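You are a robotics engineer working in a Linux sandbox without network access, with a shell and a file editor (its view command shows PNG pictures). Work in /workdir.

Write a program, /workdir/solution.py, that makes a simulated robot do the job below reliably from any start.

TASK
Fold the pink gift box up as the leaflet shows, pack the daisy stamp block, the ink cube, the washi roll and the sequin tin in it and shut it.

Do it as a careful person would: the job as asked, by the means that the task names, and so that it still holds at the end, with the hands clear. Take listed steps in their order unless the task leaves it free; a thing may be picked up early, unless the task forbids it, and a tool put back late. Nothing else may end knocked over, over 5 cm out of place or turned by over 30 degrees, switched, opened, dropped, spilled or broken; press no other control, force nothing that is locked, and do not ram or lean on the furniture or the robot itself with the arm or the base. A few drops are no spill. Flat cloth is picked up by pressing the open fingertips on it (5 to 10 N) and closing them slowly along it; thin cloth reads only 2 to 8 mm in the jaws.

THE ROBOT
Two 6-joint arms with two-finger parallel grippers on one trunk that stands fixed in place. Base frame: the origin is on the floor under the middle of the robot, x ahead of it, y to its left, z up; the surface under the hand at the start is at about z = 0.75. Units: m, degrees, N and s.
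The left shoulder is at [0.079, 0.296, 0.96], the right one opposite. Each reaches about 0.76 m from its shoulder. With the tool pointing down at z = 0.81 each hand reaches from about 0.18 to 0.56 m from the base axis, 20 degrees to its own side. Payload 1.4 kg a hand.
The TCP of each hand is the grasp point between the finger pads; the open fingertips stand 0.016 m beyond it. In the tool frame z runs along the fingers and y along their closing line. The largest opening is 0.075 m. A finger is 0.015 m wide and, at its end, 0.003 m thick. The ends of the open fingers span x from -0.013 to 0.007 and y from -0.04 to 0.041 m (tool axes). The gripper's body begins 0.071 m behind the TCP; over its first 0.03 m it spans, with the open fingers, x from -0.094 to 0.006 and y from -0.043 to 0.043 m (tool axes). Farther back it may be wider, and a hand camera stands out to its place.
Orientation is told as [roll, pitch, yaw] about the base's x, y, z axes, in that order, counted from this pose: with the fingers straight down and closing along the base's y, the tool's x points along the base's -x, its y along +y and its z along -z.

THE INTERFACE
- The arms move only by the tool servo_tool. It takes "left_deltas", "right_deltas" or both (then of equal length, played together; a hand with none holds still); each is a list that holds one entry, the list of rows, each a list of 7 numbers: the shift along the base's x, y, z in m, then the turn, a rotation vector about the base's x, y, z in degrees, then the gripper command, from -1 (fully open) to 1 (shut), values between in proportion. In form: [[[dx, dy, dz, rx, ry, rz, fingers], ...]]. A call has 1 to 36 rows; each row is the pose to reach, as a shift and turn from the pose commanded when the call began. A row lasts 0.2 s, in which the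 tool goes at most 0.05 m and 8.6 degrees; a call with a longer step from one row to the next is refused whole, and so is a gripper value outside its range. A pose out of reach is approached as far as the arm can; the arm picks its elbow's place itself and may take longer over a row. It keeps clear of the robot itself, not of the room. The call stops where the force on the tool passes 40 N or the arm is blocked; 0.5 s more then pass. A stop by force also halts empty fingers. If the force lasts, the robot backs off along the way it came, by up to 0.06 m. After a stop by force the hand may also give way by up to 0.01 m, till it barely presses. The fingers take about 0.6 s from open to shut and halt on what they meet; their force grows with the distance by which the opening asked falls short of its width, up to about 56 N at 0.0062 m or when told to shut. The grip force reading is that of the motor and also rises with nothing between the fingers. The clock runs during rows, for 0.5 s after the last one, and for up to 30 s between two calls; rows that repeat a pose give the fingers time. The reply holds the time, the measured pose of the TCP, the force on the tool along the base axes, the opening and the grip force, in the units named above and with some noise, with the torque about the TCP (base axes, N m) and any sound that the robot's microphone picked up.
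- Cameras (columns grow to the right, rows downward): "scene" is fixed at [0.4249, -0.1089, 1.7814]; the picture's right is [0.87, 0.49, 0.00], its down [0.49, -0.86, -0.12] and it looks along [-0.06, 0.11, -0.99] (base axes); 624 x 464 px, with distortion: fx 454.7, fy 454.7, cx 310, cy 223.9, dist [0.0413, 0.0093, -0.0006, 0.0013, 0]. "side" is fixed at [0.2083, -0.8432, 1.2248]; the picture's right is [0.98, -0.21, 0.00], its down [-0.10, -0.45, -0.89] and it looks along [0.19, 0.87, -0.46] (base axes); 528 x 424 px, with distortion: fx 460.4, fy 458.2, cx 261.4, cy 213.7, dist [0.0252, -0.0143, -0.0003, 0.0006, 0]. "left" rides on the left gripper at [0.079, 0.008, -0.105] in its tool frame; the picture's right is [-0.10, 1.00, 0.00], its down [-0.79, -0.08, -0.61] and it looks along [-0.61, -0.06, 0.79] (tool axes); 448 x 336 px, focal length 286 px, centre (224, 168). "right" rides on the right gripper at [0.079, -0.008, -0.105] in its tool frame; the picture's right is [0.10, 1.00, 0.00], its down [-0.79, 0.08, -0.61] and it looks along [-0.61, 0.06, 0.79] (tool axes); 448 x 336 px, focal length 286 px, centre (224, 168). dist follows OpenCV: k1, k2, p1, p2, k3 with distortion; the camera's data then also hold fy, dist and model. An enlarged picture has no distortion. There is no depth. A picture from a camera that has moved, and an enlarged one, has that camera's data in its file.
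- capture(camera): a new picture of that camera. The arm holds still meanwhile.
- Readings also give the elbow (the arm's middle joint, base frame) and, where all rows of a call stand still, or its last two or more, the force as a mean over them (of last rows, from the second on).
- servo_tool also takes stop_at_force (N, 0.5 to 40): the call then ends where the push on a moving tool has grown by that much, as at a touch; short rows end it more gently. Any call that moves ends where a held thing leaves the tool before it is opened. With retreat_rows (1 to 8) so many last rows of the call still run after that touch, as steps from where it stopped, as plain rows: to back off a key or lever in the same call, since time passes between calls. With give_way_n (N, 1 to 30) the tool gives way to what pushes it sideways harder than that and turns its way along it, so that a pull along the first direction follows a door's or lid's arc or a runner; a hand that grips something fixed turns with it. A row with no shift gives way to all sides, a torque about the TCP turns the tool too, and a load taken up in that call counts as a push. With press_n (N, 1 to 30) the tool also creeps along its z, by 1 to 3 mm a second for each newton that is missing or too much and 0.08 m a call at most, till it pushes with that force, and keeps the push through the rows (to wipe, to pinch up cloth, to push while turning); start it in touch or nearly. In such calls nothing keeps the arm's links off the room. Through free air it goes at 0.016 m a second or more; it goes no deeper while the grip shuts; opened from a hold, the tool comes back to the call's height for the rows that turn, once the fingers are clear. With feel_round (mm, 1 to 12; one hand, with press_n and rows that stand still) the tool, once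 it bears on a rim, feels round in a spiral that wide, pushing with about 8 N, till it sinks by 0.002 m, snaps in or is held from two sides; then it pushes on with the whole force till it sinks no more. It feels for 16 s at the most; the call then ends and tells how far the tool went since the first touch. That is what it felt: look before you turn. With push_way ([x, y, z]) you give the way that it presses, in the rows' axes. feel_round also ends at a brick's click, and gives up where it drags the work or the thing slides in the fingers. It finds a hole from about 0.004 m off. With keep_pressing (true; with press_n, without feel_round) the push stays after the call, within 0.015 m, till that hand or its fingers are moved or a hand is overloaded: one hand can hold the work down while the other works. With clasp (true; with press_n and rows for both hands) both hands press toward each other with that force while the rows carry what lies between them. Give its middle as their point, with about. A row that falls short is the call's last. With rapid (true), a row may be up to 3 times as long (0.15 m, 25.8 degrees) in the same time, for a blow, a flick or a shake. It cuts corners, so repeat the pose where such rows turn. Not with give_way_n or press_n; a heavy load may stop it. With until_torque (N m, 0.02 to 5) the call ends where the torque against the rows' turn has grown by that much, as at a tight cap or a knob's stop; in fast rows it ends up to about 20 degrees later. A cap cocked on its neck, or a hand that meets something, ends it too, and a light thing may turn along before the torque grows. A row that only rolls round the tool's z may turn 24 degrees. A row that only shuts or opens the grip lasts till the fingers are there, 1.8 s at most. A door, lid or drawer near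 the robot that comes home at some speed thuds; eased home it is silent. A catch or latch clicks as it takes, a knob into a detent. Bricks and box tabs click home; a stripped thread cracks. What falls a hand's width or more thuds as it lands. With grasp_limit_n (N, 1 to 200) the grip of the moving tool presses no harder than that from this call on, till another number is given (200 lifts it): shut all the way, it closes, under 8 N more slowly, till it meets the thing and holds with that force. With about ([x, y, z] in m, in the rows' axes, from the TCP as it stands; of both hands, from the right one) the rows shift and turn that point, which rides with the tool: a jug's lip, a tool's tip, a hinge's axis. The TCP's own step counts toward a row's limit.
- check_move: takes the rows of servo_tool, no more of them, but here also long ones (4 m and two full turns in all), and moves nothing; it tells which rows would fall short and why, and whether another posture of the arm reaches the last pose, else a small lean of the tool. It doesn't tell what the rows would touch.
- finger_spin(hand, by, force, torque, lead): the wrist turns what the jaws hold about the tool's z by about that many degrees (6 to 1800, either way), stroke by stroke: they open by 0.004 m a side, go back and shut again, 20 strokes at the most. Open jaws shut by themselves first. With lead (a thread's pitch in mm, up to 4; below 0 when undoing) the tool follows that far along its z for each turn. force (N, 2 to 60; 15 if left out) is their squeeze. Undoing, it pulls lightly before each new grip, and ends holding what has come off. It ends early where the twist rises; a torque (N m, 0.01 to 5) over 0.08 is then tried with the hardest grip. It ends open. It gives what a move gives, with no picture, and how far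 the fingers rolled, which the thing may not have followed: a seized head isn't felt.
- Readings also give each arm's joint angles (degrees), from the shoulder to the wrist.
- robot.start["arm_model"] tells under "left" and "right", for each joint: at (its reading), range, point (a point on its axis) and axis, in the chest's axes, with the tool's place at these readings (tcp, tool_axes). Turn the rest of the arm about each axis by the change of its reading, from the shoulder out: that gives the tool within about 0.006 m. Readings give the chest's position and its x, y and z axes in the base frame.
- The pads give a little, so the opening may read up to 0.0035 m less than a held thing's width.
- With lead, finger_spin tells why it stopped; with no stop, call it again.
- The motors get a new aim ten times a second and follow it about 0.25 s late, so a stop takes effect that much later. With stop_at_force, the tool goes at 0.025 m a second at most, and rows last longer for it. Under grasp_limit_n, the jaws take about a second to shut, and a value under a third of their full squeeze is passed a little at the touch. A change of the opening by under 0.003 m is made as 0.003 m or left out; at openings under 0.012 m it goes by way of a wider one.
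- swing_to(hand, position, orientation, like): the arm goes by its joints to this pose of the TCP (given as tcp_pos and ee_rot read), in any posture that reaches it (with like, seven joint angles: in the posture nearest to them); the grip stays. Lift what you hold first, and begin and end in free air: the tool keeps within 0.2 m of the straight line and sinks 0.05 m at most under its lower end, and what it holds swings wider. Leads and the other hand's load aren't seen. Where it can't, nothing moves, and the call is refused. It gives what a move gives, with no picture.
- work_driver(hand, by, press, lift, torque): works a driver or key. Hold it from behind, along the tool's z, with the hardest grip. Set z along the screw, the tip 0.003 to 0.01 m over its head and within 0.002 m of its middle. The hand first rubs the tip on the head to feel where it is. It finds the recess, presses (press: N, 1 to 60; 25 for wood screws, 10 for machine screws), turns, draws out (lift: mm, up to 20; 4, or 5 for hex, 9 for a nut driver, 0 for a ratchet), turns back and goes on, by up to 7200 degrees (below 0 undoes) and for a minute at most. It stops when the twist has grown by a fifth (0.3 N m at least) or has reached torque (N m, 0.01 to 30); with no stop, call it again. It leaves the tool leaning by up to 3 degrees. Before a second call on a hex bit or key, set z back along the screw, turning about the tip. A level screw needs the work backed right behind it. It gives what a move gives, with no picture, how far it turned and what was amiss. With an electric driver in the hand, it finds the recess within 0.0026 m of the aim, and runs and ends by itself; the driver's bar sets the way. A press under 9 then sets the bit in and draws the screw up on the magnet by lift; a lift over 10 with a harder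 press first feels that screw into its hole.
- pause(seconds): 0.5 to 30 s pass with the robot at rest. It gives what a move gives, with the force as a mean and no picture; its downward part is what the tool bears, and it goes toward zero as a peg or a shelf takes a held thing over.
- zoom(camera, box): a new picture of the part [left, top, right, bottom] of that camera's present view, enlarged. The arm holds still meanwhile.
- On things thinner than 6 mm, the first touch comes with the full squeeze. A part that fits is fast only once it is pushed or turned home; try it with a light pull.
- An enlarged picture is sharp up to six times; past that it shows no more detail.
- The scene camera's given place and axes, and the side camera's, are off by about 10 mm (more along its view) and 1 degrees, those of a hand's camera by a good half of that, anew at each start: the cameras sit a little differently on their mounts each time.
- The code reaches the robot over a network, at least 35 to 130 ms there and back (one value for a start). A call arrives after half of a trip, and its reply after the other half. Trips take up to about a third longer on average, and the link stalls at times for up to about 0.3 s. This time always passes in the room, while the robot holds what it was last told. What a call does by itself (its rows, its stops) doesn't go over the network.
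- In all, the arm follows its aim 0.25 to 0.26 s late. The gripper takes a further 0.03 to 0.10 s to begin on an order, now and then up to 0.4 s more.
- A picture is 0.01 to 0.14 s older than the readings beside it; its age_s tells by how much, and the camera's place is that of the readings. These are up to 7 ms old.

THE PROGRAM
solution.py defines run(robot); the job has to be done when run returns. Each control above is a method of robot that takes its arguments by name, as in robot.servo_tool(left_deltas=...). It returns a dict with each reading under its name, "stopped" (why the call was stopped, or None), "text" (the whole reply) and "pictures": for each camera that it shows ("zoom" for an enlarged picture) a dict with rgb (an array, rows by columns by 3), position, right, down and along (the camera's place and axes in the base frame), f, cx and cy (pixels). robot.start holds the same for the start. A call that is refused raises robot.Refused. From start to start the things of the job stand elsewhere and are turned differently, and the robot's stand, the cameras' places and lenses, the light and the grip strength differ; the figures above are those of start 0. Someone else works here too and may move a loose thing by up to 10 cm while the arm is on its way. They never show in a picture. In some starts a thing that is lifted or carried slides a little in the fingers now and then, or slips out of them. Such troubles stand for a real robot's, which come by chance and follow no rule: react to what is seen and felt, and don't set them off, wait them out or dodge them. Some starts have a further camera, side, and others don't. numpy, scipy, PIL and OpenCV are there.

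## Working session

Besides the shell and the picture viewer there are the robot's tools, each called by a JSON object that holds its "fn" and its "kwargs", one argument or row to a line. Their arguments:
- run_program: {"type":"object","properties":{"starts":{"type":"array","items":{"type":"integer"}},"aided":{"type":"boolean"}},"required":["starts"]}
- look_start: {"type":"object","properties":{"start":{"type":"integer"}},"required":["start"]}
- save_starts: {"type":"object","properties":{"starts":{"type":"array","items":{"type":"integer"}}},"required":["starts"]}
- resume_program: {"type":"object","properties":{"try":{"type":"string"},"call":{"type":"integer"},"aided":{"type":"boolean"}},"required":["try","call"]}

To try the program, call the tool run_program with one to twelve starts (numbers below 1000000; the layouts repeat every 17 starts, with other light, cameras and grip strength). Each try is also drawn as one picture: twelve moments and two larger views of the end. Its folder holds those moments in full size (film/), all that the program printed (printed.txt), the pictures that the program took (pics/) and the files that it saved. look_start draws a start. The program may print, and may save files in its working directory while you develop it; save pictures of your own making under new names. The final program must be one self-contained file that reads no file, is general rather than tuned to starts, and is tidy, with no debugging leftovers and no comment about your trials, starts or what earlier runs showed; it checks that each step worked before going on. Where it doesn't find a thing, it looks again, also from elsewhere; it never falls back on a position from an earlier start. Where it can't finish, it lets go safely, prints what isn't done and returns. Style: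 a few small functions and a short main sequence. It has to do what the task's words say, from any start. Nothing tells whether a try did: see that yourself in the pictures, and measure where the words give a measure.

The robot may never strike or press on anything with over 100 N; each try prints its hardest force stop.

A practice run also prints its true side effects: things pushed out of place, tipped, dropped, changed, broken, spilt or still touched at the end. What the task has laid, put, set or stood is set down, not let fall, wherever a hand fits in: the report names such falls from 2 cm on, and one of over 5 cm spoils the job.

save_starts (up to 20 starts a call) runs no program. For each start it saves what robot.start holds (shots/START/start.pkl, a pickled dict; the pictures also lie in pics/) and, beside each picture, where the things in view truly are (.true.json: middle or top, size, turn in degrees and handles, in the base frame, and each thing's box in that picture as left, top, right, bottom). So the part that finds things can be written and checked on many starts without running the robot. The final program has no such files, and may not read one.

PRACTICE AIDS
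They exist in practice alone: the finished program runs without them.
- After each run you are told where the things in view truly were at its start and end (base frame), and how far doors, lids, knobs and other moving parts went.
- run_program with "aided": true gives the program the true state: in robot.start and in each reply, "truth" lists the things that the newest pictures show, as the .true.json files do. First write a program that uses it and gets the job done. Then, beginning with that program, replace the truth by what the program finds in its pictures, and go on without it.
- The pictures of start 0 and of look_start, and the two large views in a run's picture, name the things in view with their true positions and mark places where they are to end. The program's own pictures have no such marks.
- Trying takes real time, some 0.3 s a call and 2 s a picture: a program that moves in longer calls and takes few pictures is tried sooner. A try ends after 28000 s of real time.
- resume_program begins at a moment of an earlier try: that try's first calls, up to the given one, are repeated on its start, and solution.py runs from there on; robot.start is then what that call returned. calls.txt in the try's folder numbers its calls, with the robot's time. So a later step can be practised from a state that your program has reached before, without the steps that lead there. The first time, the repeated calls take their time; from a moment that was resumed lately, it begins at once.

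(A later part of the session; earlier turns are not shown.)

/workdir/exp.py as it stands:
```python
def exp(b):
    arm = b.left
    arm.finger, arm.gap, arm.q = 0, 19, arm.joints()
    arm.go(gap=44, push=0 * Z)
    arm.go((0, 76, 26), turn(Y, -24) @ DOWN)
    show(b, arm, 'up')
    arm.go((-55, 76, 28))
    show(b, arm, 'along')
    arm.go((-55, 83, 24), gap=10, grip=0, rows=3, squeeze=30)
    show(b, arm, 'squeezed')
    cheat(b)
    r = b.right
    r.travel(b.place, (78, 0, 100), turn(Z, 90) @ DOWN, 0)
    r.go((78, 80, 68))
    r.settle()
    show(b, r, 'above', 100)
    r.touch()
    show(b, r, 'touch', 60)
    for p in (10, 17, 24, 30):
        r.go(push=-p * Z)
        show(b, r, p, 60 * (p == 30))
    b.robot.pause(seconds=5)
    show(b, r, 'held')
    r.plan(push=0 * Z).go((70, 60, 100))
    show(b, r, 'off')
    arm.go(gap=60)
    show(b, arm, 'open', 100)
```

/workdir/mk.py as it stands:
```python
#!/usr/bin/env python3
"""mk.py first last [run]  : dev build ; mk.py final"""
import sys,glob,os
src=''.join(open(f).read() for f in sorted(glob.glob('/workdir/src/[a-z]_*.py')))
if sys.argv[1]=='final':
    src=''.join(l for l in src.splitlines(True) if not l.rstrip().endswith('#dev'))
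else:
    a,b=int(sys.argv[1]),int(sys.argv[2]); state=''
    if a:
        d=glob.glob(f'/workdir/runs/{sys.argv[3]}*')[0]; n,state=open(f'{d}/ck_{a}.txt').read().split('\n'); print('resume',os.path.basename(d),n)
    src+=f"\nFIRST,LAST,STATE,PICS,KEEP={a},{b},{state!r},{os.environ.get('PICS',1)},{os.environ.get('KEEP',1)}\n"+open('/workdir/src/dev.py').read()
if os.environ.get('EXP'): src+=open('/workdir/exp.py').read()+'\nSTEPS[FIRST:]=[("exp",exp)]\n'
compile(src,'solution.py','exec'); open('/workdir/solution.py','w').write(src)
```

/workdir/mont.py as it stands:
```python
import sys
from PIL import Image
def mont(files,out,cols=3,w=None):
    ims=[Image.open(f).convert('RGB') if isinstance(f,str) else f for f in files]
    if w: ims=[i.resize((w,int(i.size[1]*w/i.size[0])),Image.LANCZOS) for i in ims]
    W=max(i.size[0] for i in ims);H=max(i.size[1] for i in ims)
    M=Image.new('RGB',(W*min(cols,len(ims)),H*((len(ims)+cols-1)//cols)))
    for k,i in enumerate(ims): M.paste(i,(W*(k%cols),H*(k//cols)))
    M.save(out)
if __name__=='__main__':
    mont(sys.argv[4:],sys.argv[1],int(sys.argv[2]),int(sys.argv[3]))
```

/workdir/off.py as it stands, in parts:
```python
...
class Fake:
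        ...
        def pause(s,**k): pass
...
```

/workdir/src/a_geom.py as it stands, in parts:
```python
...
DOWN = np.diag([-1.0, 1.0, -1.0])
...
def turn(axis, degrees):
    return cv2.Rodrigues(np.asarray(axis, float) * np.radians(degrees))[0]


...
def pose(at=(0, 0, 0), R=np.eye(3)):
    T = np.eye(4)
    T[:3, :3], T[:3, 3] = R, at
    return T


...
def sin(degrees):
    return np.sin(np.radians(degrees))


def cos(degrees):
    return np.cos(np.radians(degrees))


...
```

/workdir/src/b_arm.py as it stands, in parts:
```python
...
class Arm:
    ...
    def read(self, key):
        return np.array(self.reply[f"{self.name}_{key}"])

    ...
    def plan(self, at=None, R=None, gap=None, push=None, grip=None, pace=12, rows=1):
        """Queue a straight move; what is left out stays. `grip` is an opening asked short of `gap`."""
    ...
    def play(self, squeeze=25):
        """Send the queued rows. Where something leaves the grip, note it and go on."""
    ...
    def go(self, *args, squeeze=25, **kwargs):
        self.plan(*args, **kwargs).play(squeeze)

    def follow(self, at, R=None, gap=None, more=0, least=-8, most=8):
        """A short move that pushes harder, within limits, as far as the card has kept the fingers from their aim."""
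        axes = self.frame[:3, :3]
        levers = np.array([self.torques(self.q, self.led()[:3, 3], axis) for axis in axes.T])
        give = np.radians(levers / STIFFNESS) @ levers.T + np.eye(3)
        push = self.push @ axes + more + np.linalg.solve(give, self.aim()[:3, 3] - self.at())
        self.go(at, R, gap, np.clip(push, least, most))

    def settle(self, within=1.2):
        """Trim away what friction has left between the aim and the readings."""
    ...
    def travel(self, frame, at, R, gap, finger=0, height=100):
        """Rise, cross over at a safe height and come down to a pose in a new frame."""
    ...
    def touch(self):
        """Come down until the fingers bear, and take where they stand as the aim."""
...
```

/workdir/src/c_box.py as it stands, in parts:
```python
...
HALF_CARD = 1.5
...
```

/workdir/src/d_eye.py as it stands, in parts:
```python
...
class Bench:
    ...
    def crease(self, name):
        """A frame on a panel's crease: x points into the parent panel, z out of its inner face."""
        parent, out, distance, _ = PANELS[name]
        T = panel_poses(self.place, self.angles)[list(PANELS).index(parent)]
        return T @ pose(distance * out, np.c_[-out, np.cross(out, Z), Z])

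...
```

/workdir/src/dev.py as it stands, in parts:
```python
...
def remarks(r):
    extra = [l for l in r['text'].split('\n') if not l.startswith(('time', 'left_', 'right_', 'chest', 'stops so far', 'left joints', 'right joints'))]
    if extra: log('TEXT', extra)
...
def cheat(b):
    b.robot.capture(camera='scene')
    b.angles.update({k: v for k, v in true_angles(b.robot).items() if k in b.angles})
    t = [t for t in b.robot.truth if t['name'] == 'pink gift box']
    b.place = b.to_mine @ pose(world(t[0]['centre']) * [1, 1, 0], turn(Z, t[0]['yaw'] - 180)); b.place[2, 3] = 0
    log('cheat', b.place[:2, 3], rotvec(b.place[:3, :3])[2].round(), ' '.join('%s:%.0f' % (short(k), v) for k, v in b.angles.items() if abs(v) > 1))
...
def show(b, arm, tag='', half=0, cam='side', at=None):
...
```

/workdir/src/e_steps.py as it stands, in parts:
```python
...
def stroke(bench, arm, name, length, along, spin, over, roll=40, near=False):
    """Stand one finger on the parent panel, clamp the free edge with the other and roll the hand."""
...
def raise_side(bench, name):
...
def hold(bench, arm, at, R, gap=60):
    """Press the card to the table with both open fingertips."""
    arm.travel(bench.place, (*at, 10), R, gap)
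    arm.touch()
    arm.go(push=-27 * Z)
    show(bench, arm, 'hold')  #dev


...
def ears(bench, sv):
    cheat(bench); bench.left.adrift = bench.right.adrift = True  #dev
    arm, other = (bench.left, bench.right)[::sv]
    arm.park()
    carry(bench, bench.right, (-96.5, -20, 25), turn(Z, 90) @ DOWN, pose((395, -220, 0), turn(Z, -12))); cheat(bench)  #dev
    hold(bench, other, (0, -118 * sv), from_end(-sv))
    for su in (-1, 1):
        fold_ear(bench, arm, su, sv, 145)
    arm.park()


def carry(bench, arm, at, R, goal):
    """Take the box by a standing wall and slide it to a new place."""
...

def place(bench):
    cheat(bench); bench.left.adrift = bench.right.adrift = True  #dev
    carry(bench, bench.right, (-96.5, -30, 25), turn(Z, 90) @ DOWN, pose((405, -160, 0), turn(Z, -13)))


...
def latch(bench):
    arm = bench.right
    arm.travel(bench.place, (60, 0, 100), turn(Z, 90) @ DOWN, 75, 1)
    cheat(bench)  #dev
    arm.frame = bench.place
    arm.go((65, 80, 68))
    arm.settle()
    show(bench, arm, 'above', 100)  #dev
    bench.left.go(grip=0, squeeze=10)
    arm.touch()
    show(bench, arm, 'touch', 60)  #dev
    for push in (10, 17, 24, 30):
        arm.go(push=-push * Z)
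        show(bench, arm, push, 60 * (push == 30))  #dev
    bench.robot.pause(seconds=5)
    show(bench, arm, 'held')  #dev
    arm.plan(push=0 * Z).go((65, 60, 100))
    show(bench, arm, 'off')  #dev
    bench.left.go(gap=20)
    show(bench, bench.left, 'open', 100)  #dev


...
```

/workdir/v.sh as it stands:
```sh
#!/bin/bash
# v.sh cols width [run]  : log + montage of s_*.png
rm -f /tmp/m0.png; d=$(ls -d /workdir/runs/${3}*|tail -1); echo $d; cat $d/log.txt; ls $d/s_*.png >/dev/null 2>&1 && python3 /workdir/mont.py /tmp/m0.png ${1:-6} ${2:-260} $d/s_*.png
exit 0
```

```bash
cd /workdir && ./v.sh 5 330
```

```text
/workdir/runs/055_start9
hold r [-41 -38   7] e [-4  3  2] F [ 0  0 30] Ty-0.1 o4/0 box [0 0 0 0 0] fbe:86 ffe:86 fs:82 front:25 inner:89 nbe:88 nfe:78 ns:77
cheat [ 394.  -224.4] -11.0 front:25 top:1 inner:89 fs:82 ffe:86 fbe:86 ns:77 nfe:78 nbe:88
under l [-36 122  14] e [-1  0  1] F [ 2 -1 -2] Ty-0.0 o70/0 box [0 0 0 0 0] front:26 top:1
(58, [0, -1, 1]) l [-36 119  19] e [-1  0  2] F [-2  2 -2] Ty-0.0 o62/0 box [0 0 0 0 0] front:36
(56, [1, -2, 1]) l [-35 117  21] e [0 0 0] F [-1  3 -3] Ty0.0 o62/0 box [0 0 0 0 0] front:39
(54, [1, -3, 1]) l [-34 115  23] e [ 1  1 -2] F [-1  3 -4] Ty-0.0 o62/2 box [0 0 0 0 0] front:44
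(52, [0, -3, 1]) l [-34 112  26] e [ 1  1 -2] F [-1  4 -3] Ty0.0 o62/2 box [0 0 0 0 0] front:50
(50, [0, -3, 2]) l [-34 109  28] e [ 1  1 -2] F [ 0  3 -4] Ty-0.0 o62/2 box [0 0 0 0 0] front:56 nfe:79
(48, [0, -4, 2]) l [-34 105  31] e [ 1  0 -2] F [ 0  3 -3] Ty-0.0 o63/2 box [0 0 0 0 0] front:65 nfe:82 ns:75
(46, [-1, -4, 2]) l [-34 101  34] e [ 1  0 -1] F [ 0  3 -3] Ty-0.1 o63/2 box [0 0 0 0 0] front:72 nfe:84
(44, [-1, -4, 2]) l [-34  96  35] e [ 1 -1 -2] F [ 0  6 -3] Ty-0.1 o60/3 box [0 0 0 0 0] ffe:88 front:80 inner:86 nfe:88
(42, [-2, -3, 3]) l [-35  94  36] e [ 0 -1 -1] F [-1  6 -2] Ty-0.1 o58/2 box [0 0 0 0 0] front:83 inner:85 nfe:91
(40, [-1, -3, 3]) l [-36  91  38] e [-1 -2  1] F [-1  6 -2] Ty-0.0 o55/2 box [0 0 0 0 0] ffe:89 front:89 inner:83 nfe:98
(38, [-1, -3, 3]) l [-36  90  40] e [-1 -3  3] F [-1  6 -2] Ty-0.0 o52/2 box [0 0 0 0 0] front:90 nfe:99 top:0
(36, [-1, -3, 3]) l [-36  89  41] e [-1 -4  3] F [-3  5 -1] Ty-0.0 o49/1 box [0 0 0 0 0] ffe:92
(34, [-1, -2, 2]) l [-36  90  41] e [-1 -3  3] F [-3  5  0] Ty0.0 o47/1 box [0 0 0 0 0] ffe:90
(32, [0, -2, 2]) l [-37  89  41] e [-2 -4  4] F [-3  5  0] Ty-0.0 o47/1 box [0 0 0 0 0] 
(30, [0, -2, 1]) l [-37  89  42] e [-2 -4  5] F [-3  5  1] Ty0.0 o47/0 box [0 0 0 0 0] 
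(28, [1, -2, 0]) l [-34  91  40] e [ 1 -2  3] F [-4  4  0] Ty0.0 o44/0 box [0 0 0 0 0] front:89 nfe:94
(26, [1, -2, 0]) l [-33  90  40] e [ 2 -3  3] F [-4  5  2] Ty0.0 o44/1 box [0 0 0 0 0] nfe:93
(24, [1, -2, 0]) l [-33  89  41] e [ 2 -4  4] F [-4  3  2] Ty0.0 o44/0 box [0 0 0 0 0] nfe:94 ns:76
(22, [0, -1, -1]) l [-33  88  41] e [ 2 -5  4] F [-4  4  3] Ty0.0 o41/2 box [0 0 0 0 0] front:90 inner:85 nfe:96
(20, [0, -1, -1]) l [-33  88  42] e [ 2 -5  5] F [-3  3  2] Ty-0.0 o41/0 box [0 0 0 0 0] inner:86
(18, [0, -1, -1]) l [-33  89  43] e [ 2 -4  5] F [-3  3  4] Ty0.0 o38/0 box [0 0 0 0 0] front:89 inner:91 nfe:95 ns:78
(16, [0, 0, -2]) l [-33  87  42] e [ 2 -6  5] F [-3  2  5] Ty-0.0 o38/1 box [0 0 0 0 0] front:90 inner:92 nfe:97 top:1
(14, [0, 0, -3]) l [-33  86  43] e [ 2 -7  5] F [-3  2  6] Ty0.0 o38/1 box [0 0 0 0 0] inner:93 ns:79
(12, [0, 1, -3]) l [-33  86  43] e [ 2 -7  6] F [-3  2  5] Ty0.0 o36/4 box [0 0 0 0 0] inner:98 nfe:96 ns:80
(10, [0, 1, -3]) l [-32  89  40] e [ 3 -4  3] F [-2  1  5] Ty0.0 o35/2 box [0 0 0 0 0] ffe:89 front:87 inner:107 nfe:89 ns:82 top:3
(8, [0, 2, -4]) l [-31  89  40] e [ 4 -4  3] F [-2  0  5] Ty-0.0 o33/2 box [0 0 0 0 0] fs:83 inner:111
(6, [-1, 2, -4]) l [-32  89  36] e [ 3 -4 -1] F [-1  1  4] Ty0.0 o32/1 box [0 0 0 0 0] fs:84 front:89 inner:118 ns:84
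(4, [-1, 2, -3]) l [-33  89  34] e [ 2 -4 -4] F [-1  0  3] Ty0.0 o32/2 box [0 0 0 0 0] front:90 inner:125 top:5
(2, [-2, 2, -2]) l [-33  88  35] e [ 2 -5 -2] F [-2  0  2] Ty-0.0 o30/1 box [0 0 0 0 0] 
(0, [-2, 2, -1]) l [-33  88  36] e [ 2 -5 -1] F [-1  0  0] Ty0.0 o30/1 box [0 0 0 0 0] 
(34, [-2, 2, 0]) l [-33  86  37] e [ 2 -4  3] F [-4  2  3] Ty0.0 o24/6 box [0 0 0 0 0] fs:85 inner:126 ns:85 top:7
(31, [-2, 2, 0]) l [-32  87  36] e [ 3 -3  5] F [ 2 -3  9] Ty0.1 o24/4 box [0 0 0 0 0] top:8
TEXT ['stopped in row 1 (left hand): the held thing left the tool; the commanded pose is now the measured one']
(28, [-2, 2, -1]) l [-32  88  34] e [ 3 -2  6] F [-2  0  7] Ty0.0 o23/5 box [0 0 0 0 0] ffe:90 inner:128 nfe:90 top:10
(25, [-1, 2, -2]) l [-32  86  31] e [ 3 -4  6] F [ 0 -2 10] Ty0.0 o23/6 box [0 0 0 0 0] fs:86 ns:86 top:12
(22, [-1, 2, -3]) l [-32  86  31] e [ 3 -4  9] F [ 1 -2 14] Ty0.0 o21/8 box [0 0 0 0 0] top:16
(19, [-1, 2, -4]) l [-32  85  30] e [ 3 -5 11] F [-2  1 14] Ty-0.0 o21/12 box [0 0 0 0 0] top:18
squeezed l [-32  87  31] e [ 3 -3 12] F [-1  0  6] Ty-0.1 o12/26 box [0 0 0 0 0] fs:87 inner:125 ns:87 top:40
== done 8 front call 353 sim 696 real 80
cheat [ 394.  -224.4] -12.0 front:91 top:56 inner:122 fs:88 ffe:90 fbe:86 ns:88 nfe:90 nbe:88
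above r [65 80 68] e [0 0 0] F [-4 -2  0] Ty-0.1 o75/0 box [0 0 1 0 1] inner:122 top:56
touch r [65 80 54] e [0 0 0] F [3 2 8] Ty0.3 o75/0 box [0 0 1 0 0] inner:121
TEXT ['right hand out of reach, approached as far as the arm can: row 2 (row 2: the arm would meet the other arm; short by 0.007 m and 0.0 degrees)']
FAILED latch Stuck('the right arm was held up') 
```

```bash
cd /workdir && ls runs/055*/film/ && python3 mont.py /tmp/m0.png 3 520 $(ls runs/055*/film/* | tail -2) runs/055*/s_002.png
```

```text
00_634s.png
01_634s.png
02_634s.png
03_634s.png
04_644s.png
05_644s.png
06_678s.png
07_678s.png
08_704s.png
09_704s.png
10_715s.png
11_715s.png
```

View /tmp/m0.png

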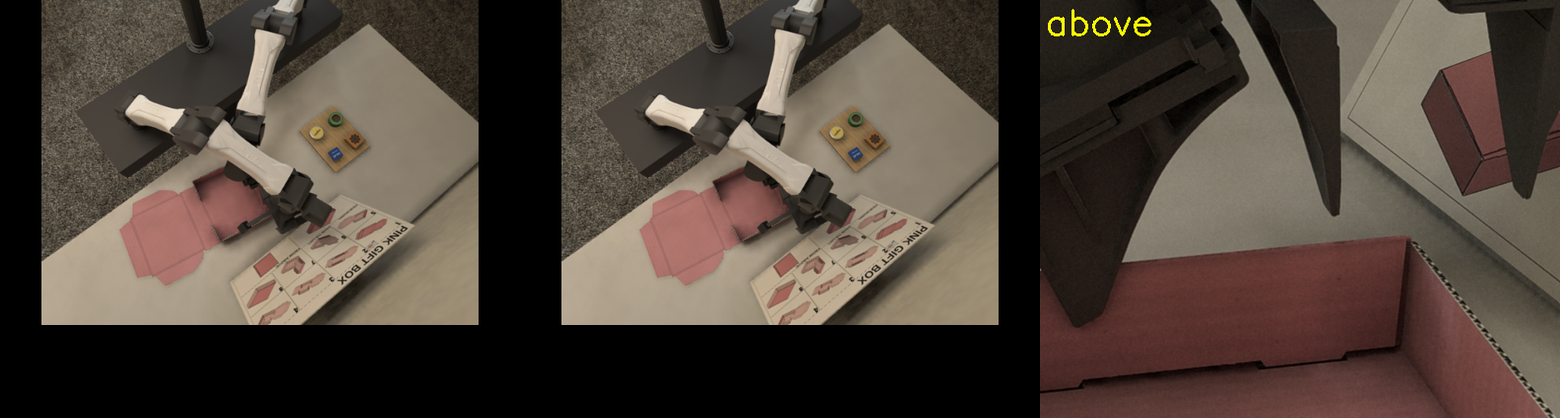

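```bash
cd /workdir && python3 - <<'EOF'
p='src/e_steps.py'; s=open(p).read()
s=s.replace("(60, 0, 100), turn(Z, 90) @ DOWN, 75, 1)","(70, -20, 100), turn(X, 25) @ turn(Z, -90) @ DOWN, 45, -1)").replace("(65, 80, 68)","(74, 80, 70)").replace("(65, 60, 100)","(74, 50, 100)")
open(p,'w').write(s)
EOF
./mk.py 9 9 055
```

```text
resume 055_start9 353
```

{"fn": "resume_program", "kwargs": {
  "try": "055_start9",
  "call": 353,
  "aided": true
}}

```text
start 9: the program ran to its end; ended at 729 s after 27 calls; force stops 0; side effects: kit box front is still touched; kit box inner is still touched; picture: runs/056_start9/film.png
truly, at the start (base frame, m): pink gift box middle [0.398, -0.153, 0.751], turned -177.0 degrees; daisy stamp block middle [0.499, 0.195, 0.768], turned -88.0 degrees; pink gift box inside top [0.398, -0.155, 0.753], turned -177.0 degrees; ink cube middle [0.497, 0.115, 0.768], turned -98.0 degrees; washi roll middle [0.409, 0.198, 0.768], turned 88.0 degrees; sequin tin middle [0.407, 0.118, 0.767], turned -82.0 degrees; order board middle [0.453, 0.156, 0.754], turned -92.0 degrees; pink gift box right front ear middle [0.272, -0.047, 0.751], turned to -0.0 degrees (shut 90.0, open 0.0); pink gift box right side middle [0.278, -0.16, 0.751], turned to 0.0 degrees (shut 90.0, open 0.0); pink gift box front wall middle [0.392, -0.043, 0.751], turned to -0.0 degrees (shut 90.0, open 0.0); pink gift box wall top middle [0.391, -0.015, 0.751], turned to -0.0 degrees (shut 90.0, open 0.0); pink gift box inner wall middle [0.389, 0.012, 0.751], turned to 0.0 degrees (shut 90.0, open 0.0); pink gift box right back ear middle [0.284, -0.27, 0.751], turned to 0.0 degrees (shut 90.0, open 0.0); pink gift box back wall middle [0.404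, -0.264, 0.751], turned to -0.0 degrees (shut 90.0, open 0.0); pink gift box left front ear middle [0.513, -0.035, 0.751], turned to -0.0 degrees (shut 90.0, open 0.0); pink gift box left side middle [0.519, -0.147, 0.751], turned to 0.0 degrees (shut 90.0, open 0.0)
truly, at the end (base frame, m): pink gift box middle [0.408, -0.224, 0.752], turned 168.0 degrees; daisy stamp block middle [0.499, 0.195, 0.768], turned -88.0 degrees; pink gift box inside top [0.408, -0.226, 0.753], turned 168.0 degrees; ink cube middle [0.497, 0.115, 0.768], turned -98.0 degrees; washi roll middle [0.409, 0.198, 0.768], turned 88.0 degrees; sequin tin middle [0.407, 0.118, 0.767], turned -82.0 degrees; pink gift box right front ear middle [0.358, -0.129, 0.777], turned to 89.6 degrees (shut 90.0, open 0.0); pink gift box inner wall middle [0.424, -0.151, 0.782], turned to 117.7 degrees (shut 90.0, open 0.0); pink gift box front wall middle [0.426, -0.14, 0.776], turned to 89.7 degrees (shut 90.0, open 0.0); pink gift box wall top middle [0.426, -0.142, 0.802], turned to 44.6 degrees (shut 90.0, open 0.0); pink gift box left side middle [0.504, -0.244, 0.776], turned to 87.3 degrees (shut 90.0, open 0.0); pink gift box left front ear middle [0.492, -0.157, 0.777], turned to 89.6 degrees (shut 90.0, open 0.0); pink gift box right side middle [0.313, -0.204, 0.776], turned to 87.3 degrees (shut 90.0, open 0.0); pink gift box left back ear middle [0.46, -0.322, 0.777], turned to 85.9 degrees (shut 90.0, open 0.0); pink gift box right back ear middle [0.322, -0.292, 0.777], turned to 88.0 degrees (shut 90.0, open 0.0); gift box leaflet middle [0.691, -0.169, 0.883], turned -92.0 degrees
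truly, parts that move: pink gift box right front ear turns from 90 (shut) to 0 (open) degrees: -0 at the start, -0 to 100 on the way, 89.6 at the end; pink gift box right side turns from 90 (shut) to 0 (open) degrees: 0 at the start, 0 to 88 on the way, 87.3 at the end; pink gift box front wall turns from 90 (shut) to 0 (open) degrees: -0 at the start, -0 to 90.7 on the way, 89.7 at the end; pink gift box wall top turns from 90 (shut) to 0 (open) degrees: -0 at the start, -0 to 61 on the way, 44.6 at the end; pink gift box inner wall turns from 90 (shut) to 0 (open) degrees: 0 at the start, 0 to 128.6 on the way, 117.7 at the end; pink gift box right back ear turns from 90 (shut) to 0 (open) degrees: 0 at the start, 0 to 88.1 on the way, 88 at the end; pink gift box back wall turns from 90 (shut) to 0 (open) degrees: -0 at the start, -0.9 to -0 on the way, -0.9 at the end; pink gift box left front ear turns from 90 (shut) to 0 (open) degrees: -0 at the start, -0 to 91.6 on the way, 89.6 at the end
```

```bash
cd /workdir && ./v.sh 4 390
```

```text
/workdir/runs/056_start9
cheat [ 394.  -224.4] -12.0 front:91 top:56 inner:122 fs:88 ffe:90 fbe:86 ns:88 nfe:90 nbe:88
above r [70 80 68] e [-4  0 -2] F [ 3 -1  0] Ty-0.0 o45/0 box [0 0 1 0 1] fbe:86 ffe:90 fs:88 front:91 inner:122 nbe:88 nfe:90 ns:88 top:56
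touch r [72 81 53] e [0 0 0] F [ 0 -2  3] Ty0.1 o45/0 box [1 0 1 0 0] inner:121
10 r [73 82 55] e [1 2 2] F [ 0  0 14] Ty0.3 o45/0 box [1 0 1 0 0] 
17 r [71 84 56] e [0 3 2] F [ 1 -2 22] Ty0.5 o45/0 box [1 0 1 0 1] 
24 r [70 85 54] e [-2  4  1] F [ 0 -1 27] Ty0.6 o45/0 box [1 0 1 0 1] top:58
30 r [69 86 54] e [-3  5  1] F [ 0 -1 33] Ty0.8 o45/0 box [1 0 1 0 1] inner:120
held r [69 86 54] e [-3  5  1] F [ 0 -1 33] Ty0.8 o45/0 box [1 0 1 0 1] inner:118 top:61
off r [74 52 98] e [ 0  2 -2] F [-1  0 -1] Ty-0.0 o45/0 box [1 0 1 0 1] 
open l [-31  90  16] e [ 4  0 -3] F [-2  4  3] Ty-0.0 o20/1 box [1 3 1 0 0] top:45
== done 9 latch call 380 sim 729 real 159
```

View /tmp/m0.png

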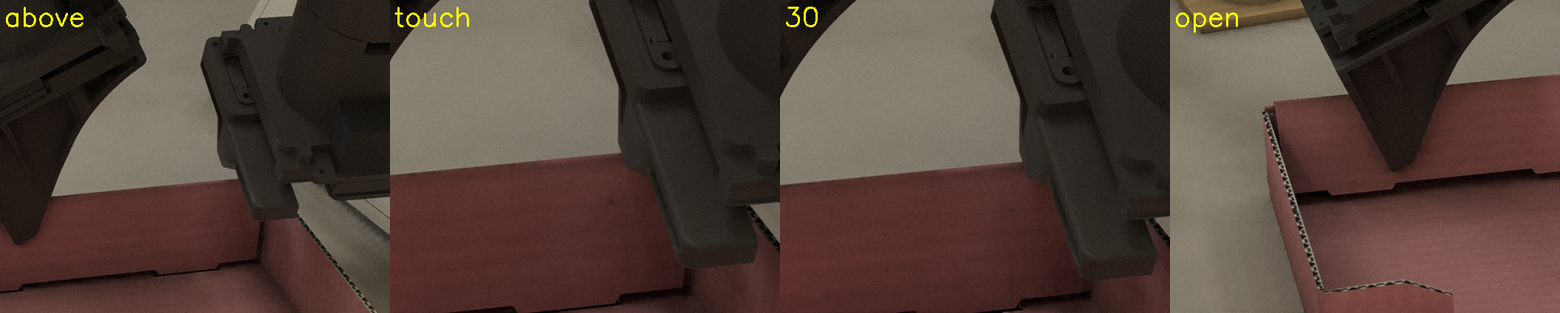

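```bash
cd /workdir && cut -c1-170 runs/032*/log.txt | tail -40; grep -h "top:" runs/031*/log.txt | cut -c1-170 | head -8;  grep -h "top:\|inner:" runs/046*/log.txt | cut -c1-170 | tail -22
```

```text
hold r [-26 -36   3] e [ 0 -2 -2] F [ 2 -3 25] Ty-0.1 o3/0 box [0 0 0 0 0] fbe:86 ffe:89 fs:81 nbe:88 nfe:82 ns:70 top:16
cheat [ 366.3 -153.3] 5.0 top:16 fs:81 ffe:89 fbe:86 ns:70 nfe:82 nbe:88
start l [  1 200   8] e [1 0 0] F [ 1  0 -1] Ty0.1 o0/3 box [0 0 0 0 0] 
under l [ -1 180   4] e [-1  6 -4] F [-2  4  2] Ty-0.0 o0/3 box [0 0 0 0 0] inner:1
0 l [  2 169  22] e [2 3 2] F [-1  3  0] Ty-0.1 o0/3 box [0 0 0 0 0] front:5 inner:6 top:26
30 l [  2 146  56] e [ 2  1 -1] F [ 0  3 -3] Ty-0.0 o0/3 box [0 0 0 0 0] front:28 inner:7 top:30
60 l [  1 108  82] e [ 1 -2  2] F [-2  4  1] Ty-0.0 o0/3 box [0 0 0 0 0] front:59
90 l [-1 68 82] e [-1  0  1] F [-2  4  1] Ty0.0 o0/2 box [0 0 0 0 0] front:86 nfe:92
50 l [-2 57 75] e [-2 -3  0] F [-3  2  4] Ty0.0 o0/3 box [0 0 0 0 0] ffe:99 front:92 inner:10 nfe:103 top:36
50 l [-2 58 75] e [-2 -2  0] F [ 3 -1  3] Ty0.0 o60/1 box [0 0 0 0 0] ffe:102 ns:73
60 l [-4 54 69] e [-4 -1  0] F [-2  3  5] Ty-0.0 o57/1 box [0 0 0 0 0] ffe:107 front:93 inner:12 nfe:106 top:41
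75 l [-4 51 62] e [-4  0  2] F [-2  3  7] Ty-0.0 o54/1 box [0 0 0 0 0] ffe:110 inner:13 nfe:110 ns:76 top:49
90 l [-5 51 56] e [-5  1  5] F [-2  4  8] Ty0.0 o51/2 box [0 0 0 0 0] inner:14 nfe:112 ns:79 top:57
105 l [-5 50 54] e [-5 -1 11] F [-2  4 10] Ty0.0 o45/1 box [0 0 0 0 0] nfe:114 ns:81 top:61
120 l [-5 50 53] e [-5 -3 17] F [-2  5 10] Ty-0.0 o40/1 box [0 0 0 0 0] ffe:111 fs:83 ns:82 top:64
135 l [-4 52 51] e [-4 -6 21] F [-2  5 10] Ty-0.0 o36/8 box [0 0 0 0 0] inner:18 ns:83
150 l [-3 58 51] e [-3 -6 26] F [-2  5 12] Ty0.0 o26/2 box [0 0 0 0 0] fs:84 front:92 nfe:112 top:66
170 l [-3 62 51] e [ -3 -11  31] F [-3  4 10] Ty0.0 o17/0 box [0 0 0 0 0] ffe:109 inner:15 nfe:110 top:67
squeezed l [-3 61 50] e [ -3 -12  30] F [-3  4 10] Ty0.0 o0/39 box [0 0 0 0 0] fs:85 inner:14 ns:85 top:71
off l [-34 644 230] e [-1 -1  0] F [2 2 2] Ty0.0 o75/0 box [0 1 0 0 0] ffe:89 fs:82 front:52 inner:7 nfe:82 ns:80 top:40
== done 6 front call 279 sim 553 real 250
roll r [ 22 -23  -3] e [ 2 -2 -1] F [ 1 -1 26] Ty-0.5 o60/6 box [0 1 1 0 0] inner:15 top:42
off r [ 17 -17  59] e [-4  3 -1] F [ 2 -2  0] Ty-0.0 o75/0 box [ 0 -2  1  0  0] inner:0 top:16
cheat [ 366.3 -153.3] 5.0 top:16 fs:82 ns:79 nfe:-1 nbe:-1
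cheat [ 366.3 -153.3] 5.0 top:16 fs:81 fbe:86 ns:79 nfe:-1 nbe:-1
0 l [  1 174  11] e [ 1  5 -4] F [-1  3 -2] Ty-0.1 o0/21 box [0 0 0 0 0] front:1 inner:4 top:21
30 l [  2 150  60] e [ 2 -1  6] F [ 1  2 -1] Ty-0.0 o0/20 box [ 0 -1 14  0  9] back:9 front:8 inner:6 top:27
60 l [  1 123  78] e [ 1  7 -1] F [-1  8  2] Ty-0.0 o0/21 box [ 0 -4 27  0 18] back:18 front:11 inner:4 top:25
90 l [-5 83 87] e [-5 10  3] F [-7 14  7] Ty-0.8 o0/21 box [  0 -10  41   0  28] back:28 front:15 inner:1 top:20
hold r [-28 -32   7] e [-1  3  2] F [ 0 -2 26] Ty-0.1 o3/0 box [-1  0  0  1  0] fbe:86 ffe:86 fs:82 nbe:88 nfe:78 ns:79 top:-1
cheat [ 395.  -217.4] -11.0 top:-1 inner:41 fs:82 ffe:86 fbe:86 ns:79 nfe:78 nbe:88
pinch l [  3 158  26] e [ 3 -2  3] F [-1  2  1] Ty-0.0 o2/17 box [0 0 0 0 0] front:2 inner:50 top:2
lifted l [  1 108  83] e [1 2 2] F [-3  7 -1] Ty-0.1 o3/18 box [0 0 0 0 0] front:65 inner:26 nfe:82 ns:77 top:0
let go l [  0 151  93] e [ 0  1 -3] F [ 0  0 -1] Ty-0.1 o40/0 box [0 0 0 0 0] front:29 inner:45 nfe:78
(38, 56, [-0.0, -1.0, 1.0]) l [  1 129  70] e [1 0 0] F [ 0  1 -2] Ty0.0 o33/0 box [0 0 0 0 0] front:43 inner:48 top:1
(50, 68, [0.0, -1.0, -1.0]) l [  0 102  79] e [ 0 -5  4] F [-3  2  2] Ty0.0 o33/0 box [0 0 0 0 0] front:49 inner:66 top:4
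(58, 84, [2.0, -3.0, -2.0]) l [ 0 91 72] e [0 2 1] F [-2  4  4] Ty0.0 o39/0 box [0 0 0 0 0] front:50 inner:78 top:6
(72, 76, [3.0, -5.0, -5.0]) l [ 0 71 82] e [ 0 -4  9] F [-5  6  8] Ty0.1 o38/0 box [0 0 0 0 0] front:74 inner:56 nfe:84 ns:75 top:5
(83, 66, [3.0, -2.0, -7.0]) l [ 6 65 64] e [  6   0 -11] F [-1  0  3] Ty0.0 o42/1 box [0 0 0 0 0] front:78 inner:80 nfe:86 top:7
(83, 80, [-0.0, 1.0, -3.0]) l [ 5 61 63] e [ 5  1 -5] F [0 1 4] Ty0.0 o39/1 box [0 0 0 0 0] inner:83 nfe:88
(83, 94, [-1.0, -0.0, -4.0]) l [ 5 60 61] e [5 1 2] F [0 2 5] Ty0.0 o42/1 box [0 0 0 0 0] ffe:88 front:80 inner:84 ns:76
(83, 107, [-2.0, 1.0, -4.0]) l [ 4 53 58] e [ 4 -4  6] F [0 0 6] Ty0.0 o45/2 box [0 0 0 0 0] ffe:89 front:85 inner:87 nfe:96 ns:78
(84, 120, [-2.0, 3.0, -7.0]) l [ 4 49 54] e [ 4 -8 11] F [ 1 -2  9] Ty-0.0 o43/2 box [0 0 0 0 0] front:88 inner:92 nfe:100 ns:81 top:8
(85, 133, [-4.0, 5.0, -6.0]) l [ 6 53 38] e [ 6 -6  4] F [ 3 -4  7] Ty-0.1 o41/3 box [0 0 0 0 0] ffe:90 fs:84 front:90 inner:116 nfe:90 ns:84 top:13
(86, 146, [-5.0, 7.0, -8.0]) l [ 6 55 33] e [ 6 -7  6] F [ 7 -8  9] Ty-0.0 o33/4 box [0 0 0 0 0] fs:85 inner:120 ns:85 top:19
(88, 160, [-1.0, 4.0, -10.0]) l [-25  95   4] e [-25  27 -17] F [ 0 -2 10] Ty-0.0 o23/6 box [-22  31   0   0   0] fs:87 inner:123 ns:87 top:43
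(90, 172, [7.0, -5.0, -13.0]) l [-18 102   6] e [-18  28 -11] F [-3  3 13] Ty0.2 o14/4 box [-17  25   0  -3   0] inner:121 top:54
squeezed l [-1 86  4] e [ -1  12 -13] F [-5  6 12] Ty0.3 o9/37 box [ 4  8  0 -1  0] top:58
```

```bash
cd /workdir && cp -r src src_hook && python3 - <<'EOF'
p='src/e_steps.py'; s=open(p).read()
a=s.index('def place(bench)')
s=s[:a]+'''def fold_over(bench, arm, name, along, spin, over):
    """Stand one finger clear of a raised panel and lay the panel over with the other."""
    foot, reach = 50, 29

    def across(angle):
        x, z = foot + reach * cos(angle) + HALF_CARD * sin(angle), reach * sin(angle) - HALF_CARD * (1 + cos(angle))
        return dict(R=turn(Y, np.degrees(np.arctan2(z, x))) @ turn(Z, spin) @ DOWN, gap=min(75, np.hypot(x, z)))

    upright = turn(Y, 6) @ turn(Z, spin) @ DOWN
    arm.travel(bench.crease(name), (foot - 15, along, 10), upright, 75, -np.sign(spin), height=80)
    arm.go((foot, along, 10), pace=6)
    arm.settle()
    arm.touch()
    foot = arm.at()[0]
    arm.plan(push=-22 * Z)
    for angle in np.linspace(bench.angles[name] - 10, over, 12):
        arm.plan(**across(angle))
    arm.play(squeeze=20)
    show(bench, arm, 'over', 60)  #dev
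    bench.robot.pause(seconds=15)
    show(bench, arm, 'held')  #dev
    arm.go(gap=75, push=-8 * Z)
    arm.plan(push=0 * Z).go((foot - 10, along, 65), upright)
    show(bench, arm, 'off')  #dev


def sides_over(bench):
    for name, s in (("near side", 1), ("far side", -1)):
        cheat(bench); bench.left.adrift = bench.right.adrift = True  #dev
        fold_over(bench, bench.right, name, -30 * s, 90 * s, 162)


def lift_front(bench):
    cheat(bench); bench.right.near = False  #dev
    carry(bench, bench.right, (-96.5, -20, 25), turn(Z, 90) @ DOWN, pose((395, -220, 0), turn(Z, -12))); cheat(bench)  #dev
    stroke(bench, bench.right, "top", 51.8, -12, 90, 0)


def toward(degrees):
    return cos(degrees) * Y + sin(degrees) * Z


def lean(degrees):
    return turn(X, -degrees) @ turn(Y, -22) @ DOWN


def roll_front(bench):
    arm, hinge = bench.left, np.array([-20, 86.5, HALF_CARD])
    hold(bench, bench.right, (-20, -40), turn(X, 22) @ DOWN, 4)
    cheat(bench)  #dev
    arm.travel(bench.place, hinge + (0, 114, 8), lean(50), 0, -1)
    arm.settle()
    arm.go(hinge + (0, 86, 7), pace=6)
    show(bench, arm, 'under', 60)  #dev
    limits, before = dict(least=(-1.5, -6, -16), most=(1.5, 1, 5)), 0 * Z
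    for front in range(0, 91, 9):
        at = hinge + 48.2 * toward(front) + 36 * toward(front + 25) + 4 * toward(front - 65)
        push = 2.5 * toward(front + 100)
        arm.follow(at, gap=np.interp(front, (45, 90), (0, 50)), more=push - before, **limits)
        before = push
        if front % 18 == 0: show(bench, arm, (front, (arm.push @ arm.frame[:3, :3]).round().astype(int).tolist()))  #dev
    limits["most"] = 1.5, -2.5, 0
    for over in range(125, 246, 8):
        at = hinge + 48.2 * Z + 6.6 * toward(min(over, 185)) + 30 * toward(over) + 3 * toward(over - 90)
        tilt = np.interp(over, (115, 150, 185, 245), (50, 45, 33, 0))
        gap = (89 + np.interp(over, (115, 150, 185), (15, 6, 0)) - at[1]) / cos(tilt)
        push = -3.5 * Y - np.interp(over, (115, 180, 200, 245), (2, 5, 8, 4)) * Z
        arm.follow(at, lean(tilt), gap, push - before, **limits)
        before = push
        show(bench, arm, (over, (arm.push @ arm.frame[:3, :3]).round().astype(int).tolist()))  #dev
    arm.go((hinge[0], 78.5, 20), gap=10, push=-6 * Z, grip=0, rows=10, squeeze=35)
    show(bench, arm, 'squeezed')  #dev
    remarks(bench.robot.pause(seconds=5))
    show(bench, arm, 'held')  #dev
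    arm.go(grip=0, push=-20 * Z, squeeze=15)
    show(bench, arm, 'down')  #dev


STEPS = [("prepare", prepare), ("near", lambda b: raise_side(b, "near side")), ("far", lambda b: raise_side(b, "far side")), ("over", sides_over), ("lift", lift_front), ("back ears", lambda b: ears(b, -1)), ("front ears", lambda b: ears(b, 1)), ("front", roll_front)]
'''
s=s.replace('''    carry(bench, bench.right, (-96.5, -20, 25), turn(Z, 90) @ DOWN, pose((395, -220, 0), turn(Z, -12))); cheat(bench)  #dev
    hold(''','''    hold(''')
open(p,'w').write(s)
EOF
./mk.py 3 7 026
```

```text
resume 026_start9 162
```

{"fn": "resume_program", "kwargs": {
  "try": "026_start9",
  "call": 162,
  "aided": true
}}

```text
start 9: the program ran to its end; ended at 590 s after 107 calls; force stops 0; side effects: kit box back is still touched; picture: runs/057_start9/film.png
truly, at the start (base frame, m): pink gift box middle [0.398, -0.153, 0.751], turned -177.0 degrees; daisy stamp block middle [0.499, 0.195, 0.768], turned -88.0 degrees; pink gift box inside top [0.398, -0.155, 0.753], turned -177.0 degrees; ink cube middle [0.497, 0.115, 0.768], turned -98.0 degrees; washi roll middle [0.409, 0.198, 0.768], turned 88.0 degrees; sequin tin middle [0.407, 0.118, 0.767], turned -82.0 degrees; order board middle [0.453, 0.156, 0.754], turned -92.0 degrees; pink gift box right front ear middle [0.272, -0.047, 0.751], turned to -0.0 degrees (shut 90.0, open 0.0); pink gift box right side middle [0.278, -0.16, 0.751], turned to 0.0 degrees (shut 90.0, open 0.0); pink gift box front wall middle [0.392, -0.043, 0.751], turned to -0.0 degrees (shut 90.0, open 0.0); pink gift box wall top middle [0.391, -0.015, 0.751], turned to -0.0 degrees (shut 90.0, open 0.0); pink gift box inner wall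 middle [0.389, 0.012, 0.751], turned to 0.0 degrees (shut 90.0, open 0.0); pink gift box right back ear middle [0.284, -0.27, 0.751], turned to 0.0 degrees (shut 90.0, open 0.0); pink gift box back wall middle [0.404, -0.264, 0.751], turned to -0.0 degrees (shut 90.0, open 0.0); pink gift box left front ear middle [0.513, -0.035, 0.751], turned to -0.0 degrees (shut 90.0, open 0.0); pink gift box left side middle [0.519, -0.147, 0.751], turned to 0.0 degrees (shut 90.0, open 0.0)
truly, at the end (base frame, m): pink gift box middle [0.41, -0.22, 0.751], turned 169.0 degrees; daisy stamp block middle [0.499, 0.195, 0.768], turned -88.0 degrees; pink gift box inside top [0.41, -0.221, 0.753], turned 169.0 degrees; ink cube middle [0.497, 0.115, 0.768], turned -98.0 degrees; washi roll middle [0.409, 0.198, 0.768], turned 88.0 degrees; sequin tin middle [0.407, 0.118, 0.767], turned -82.0 degrees; pink gift box back wall middle [0.388, -0.328, 0.751], turned to -0.0 degrees (shut 90.0, open 0.0); pink gift box right back ear middle [0.322, -0.288, 0.778], turned to 87.8 degrees (shut 90.0, open 0.0); pink gift box left back ear middle [0.47, -0.318, 0.782], turned to 86.7 degrees (shut 90.0, open 0.0); pink gift box lid middle [0.367, -0.432, 0.752], turned to 0.3 degrees (shut 90.0, open 0.0); pink gift box right lid wing middle [0.258, -0.413, 0.752], turned to 0.0 degrees (shut 90.0, open 0.0); pink gift box left lid wing middle [0.475, -0.457, 0.752], turned to 0.0 degrees (shut 90.0, open 0.0); pink gift box right side middle [0.313, -0.2, 0.776], turned to 83.2 degrees (shut 90.0, open 0.0); pink gift box left side middle [0.512, -0.24, 0.775], turned to 72.6 degrees (shut 90.0, open 0.0); pink gift box lid flap middle [0.348, -0.531, 0.752], turned to 0.0 degrees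 (shut 90.0, open 0.0); pink gift box left front ear middle [0.501, -0.153, 0.783], turned to 89.2 degrees (shut 90.0, open 0.0)
truly, parts that move: pink gift box right front ear turns from 90 (shut) to 0 (open) degrees: -0 at the start, -11.5 to 142.3 on the way, 84.4 at the end; pink gift box right side turns from 90 (shut) to 0 (open) degrees: 0 at the start, 0 to 140.1 on the way, 83.2 at the end; pink gift box front wall turns from 90 (shut) to 0 (open) degrees: -0 at the start, -0.1 to 0.2 on the way, -0 at the end; pink gift box wall top turns from 90 (shut) to 0 (open) degrees: -0 at the start, -0 to 36.8 on the way, 12.4 at the end; pink gift box inner wall turns from 90 (shut) to 0 (open) degrees: 0 at the start, 0 to 14.7 on the way, 1.1 at the end; pink gift box right back ear turns from 90 (shut) to 0 (open) degrees: 0 at the start, -11.5 to 147.6 on the way, 87.8 at the end; pink gift box back wall turns from 90 (shut) to 0 (open) degrees: -0 at the start, -0.1 to 0.1 on the way, -0 at the end; pink gift box left front ear turns from 90 (shut) to 0 (open) degrees: -0 at the start, -11 to 149.7 on the way, 89.2 at the end
```

```bash
cd /workdir && ./v.sh 4 390
```

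```text
/workdir/runs/057_start9
cheat [ 366.3 -151.3] 5.0 fs:82 ns:79 nbe:-1
over r [ 34 -30   6] e [-16  -1   4] F [ 2  1 21] Ty0.3 o26/5 box [0 0 0 0 0] fs:82 nbe:-12 nfe:-12 ns:140
held r [ 34 -30   6] e [-16  -1   4] F [ 2  1 21] Ty0.3 o26/5 box [0 0 0 0 0] 
off r [ 40 -32  65] e [ 0 -2  0] F [1 1 0] Ty0.0 o75/0 box [0 0 1 0 0] nbe:1 nfe:1 ns:83
cheat [ 366.3 -151.3] 5.0 fs:82 ns:83
over r [33 31  5] e [-16   2   4] F [ 0  1 20] Ty0.4 o25/5 box [1 0 0 0 0] fbe:-11 ffe:-11 fs:140
held r [33 31  5] e [-16   2   4] F [ 0  1 20] Ty0.4 o25/5 box [1 0 0 0 0] 
off r [30 27 63] e [-9 -3 -2] F [3 0 0] Ty0.0 o75/0 box [-1  0  1  0  0] fbe:0 ffe:0 fs:83
== done 3 over call 194 sim 384 real 331
cheat [ 365.3 -151.3] 5.0 fs:83 ns:83
took r [-94 -20  23] e [ 3  0 -2] F [0 0 4] Ty-0.0 o2/21 box [ 3 -1  0 -1  0] ns:90
put r [-93 -20  69] e [ 4  0 -1] F [ 0  0 -1] Ty-0.0 o46/0 box [4 2 1 0 0] ns:83
cheat [ 399.  -218.5] -12.0 fs:83 ns:83
touch r [ 17 -13   1] e [0 0 0] F [1 0 6] Ty0.2 o75/0 box [0 0 1 0 0] 
clamp r [ 18 -16   2] e [ 2 -2  5] F [ 0  2 27] Ty-0.3 o71/10 box [1 2 1 0 0] 
roll r [  9 -11   5] e [-7  3  8] F [-4 -1 20] Ty-0.2 o56/6 box [1 0 1 0 0] inner:15 top:37
off r [12 -9 58] e [-5  3 -2] F [ 2 -2 -1] Ty0.0 o75/0 box [ 1 -1  1  0  0] inner:1 top:14
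== done 4 lift call 216 sim 426 real 374
cheat [ 400.  -219.5] -12.0 top:14 inner:1 fs:82 ns:83
hold l [ -3 111  -4] e [-3 -6 -6] F [ 5 -4 28] Ty0.8 o61/0 box [0 0 1 0 0] 
start [ 16.  16. -89.] r [-117 -132   16] e [ 1 -1  0] F [-1  0  0] Ty-0.0 o12/0 box [0 0 1 0 0] 
145 r [-74 -53  17] e [-2  2  1] F [ 0 -2  0] Ty-0.0 o27/0 box [0 0 1 0 0] nbe:147 ns:86
off r [ -50 -115   69] e [ 2 -1 -2] F [-1  1 -1] Ty-0.1 o70/0 box [-1  0  1  0  0] nbe:88 ns:83
start [ 16.  16. -89.] r [ 118 -132   15] e [ 0  0 -1] F [-1  0  0] Ty-0.0 o12/0 box [-1  0  1  0  0] 
145 r [ 72 -55  14] e [ 0  1 -2] F [ 1 -2 -1] Ty0.0 o26/0 box [-1  0  1  0  0] fbe:145 fs:87
off r [  52 -115   67] e [ 0 -1 -4] F [ 0  0 -1] Ty-0.0 o70/0 box [-1  0  1  0  0] fbe:87 fs:82
== done 5 back ears call 243 sim 507 real 453
cheat [ 399.  -219.5] -12.0 top:14 inner:1 fs:82 fbe:87 ns:83 nbe:88
hold r [  -4 -118    2] e [-3  0 -3] F [ 0  1 29] Ty-0.4 o60/0 box [-1  2  0  1  0] 
start [-14.  18.  74.] l [-121  132   15] e [ 0  0 -1] F [-1  0  1] Ty-0.0 o12/0 box [-1  2  0  1  0] 
145 l [-75  62  14] e [-4  6 -2] F [-2  4  1] Ty-0.0 o31/1 box [-1  2  0  1  0] nfe:140 ns:89
off l [-51 114  69] e [ 1  0 -2] F [ 1  1 -1] Ty-0.0 o70/0 box [-1  2  0  1  0] nfe:84 ns:83
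TEXT ['stopped in row 1 (left hand): the arm was blocked; the commanded pose is now the measured one']
start [-31.  -2.  74.] l [128 129  22] e [ 2 -3  6] F [-1  0  1] Ty-0.0 o12/0 box [-1  2  0  1  0] 
145 l [79 42 39] e [  8 -14  23] F [-4  3  2] Ty-0.0 o36/0 box [-1  2  0  1  0] ffe:150 fs:72 top:12
off l [ 64 104  91] e [ 13 -11  20] F [0 0 0] Ty-0.0 o70/0 box [-1  2  0  1  0] ffe:89
TEXT ["left hand out of reach, approached as far as the arm can: row 6 (row 6: the arm can't take that pose from this posture; short by 0.006 m and 0.0 degrees)"]
FAILED front ears Stuck('the left arm was held up') 
```

```bash
cd /workdir; grep -n -B12 -A16 "blocked" runs/057*/rows.txt | cut -c1-150 | head -70
```

```text
794- [213.1 -28.5  -1.9  -4.6 -24.8   7.8   0.7]
795- [213.1 -28.5  -1.9  -4.6 -24.8   7.8   0.7]
796- [207.7 -25.8 -25.8  -3.7 -23.2   7.4   0.7]
797- [206.9 -26.3 -36.6  -3.8 -23.    7.2   0.7]
798- [206.2 -26.7 -47.5  -3.8 -22.7   7.    0.7]
799- [205.5 -27.2 -58.3  -3.9 -22.4   6.8   0.7]
800- [208.9 -30.4 -61.1  -4.7 -23.1   6.7   0.7]
801- [211.1 -32.7 -66.5  -5.3 -23.5   6.6   0.7]] 
802- [0.5628, -0.1301, 0.7978] [-30.5, 15.4, 60.5] [34.2, 77.1, 0.0, 33.9, 36.7, 79.3, 102.0] [-3.5, 2.7, 0.1]
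803-261 left 564.8 None 
804- [[-3.1  3.7 17.  -0.2  1.6  1.4  0.7]] 
805- [0.5561, -0.1233, 0.7867] [-27.6, 15.6, 61.8] [34.0, 76.9, 0.0, 35.7, 37.7, 79.1, 102.6] [4.1, -2.7, -1.7]
806:262 left 566.1 stopped in row 1 (left hand): the arm was blocked; the commanded pose is now the measured one 
807- [[  5.5 -15.2  24.5  -2.4  -3.6  -0.8   0.7]] 
808- [0.5581, -0.1278, 0.7935] [-29.1, 15.8, 61.4] [34.2, 76.2, 0.0, 36.4, 36.3, 79.1, 102.8] [2.6, -1.5, -0.2]
809-263 right 567.0 None 
810- [[-23.6  -0.2 -20.7  -0.4   4.5   0.5  -0.6]
811- [-47.3  -0.4 -41.4  -0.9   9.    1.   -0.6]] 
812- [0.3762, -0.3467, 0.7628] [3.1, -19.8, 73.8] [-11.2, 30.2, 0.0, 119.3, 32.0, 70.0, -85.8] [-2.2, 1.7, 29.3]
813-264 left 568.0 None 
814- [[  8.2 -10.4  30.   -2.6  -3.   -0.4   0.7]
815- [ 16.4 -20.8  60.1  -5.2  -6.   -0.7   0.7]] 
816- [0.5796, -0.1437, 0.8549] [-37.8, 16.5, 59.1] [34.3, 74.0, 0.0, 31.5, 35.1, 79.2, 102.9] [-2.5, 1.7, -0.3]
817-265 left 569.1 None 
818- [[-10.1  10.7 -32.3   2.6   3.3  -0.4   0.7]
819- [-20.3  21.4 -64.6   5.2   6.5  -0.7   0.7]] 
820- [0.5631, -0.131, 0.8076] [-31.3, 16.0, 59.9] [34.1, 75.7, 0.0, 35.2, 36.1, 78.6, 101.9] [-1.0, 0.3, 0.8]
821-266 left 574.7 None 
822- [[  6.4 -15.5  42.5  -3.   -4.    1.    0.5]
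```

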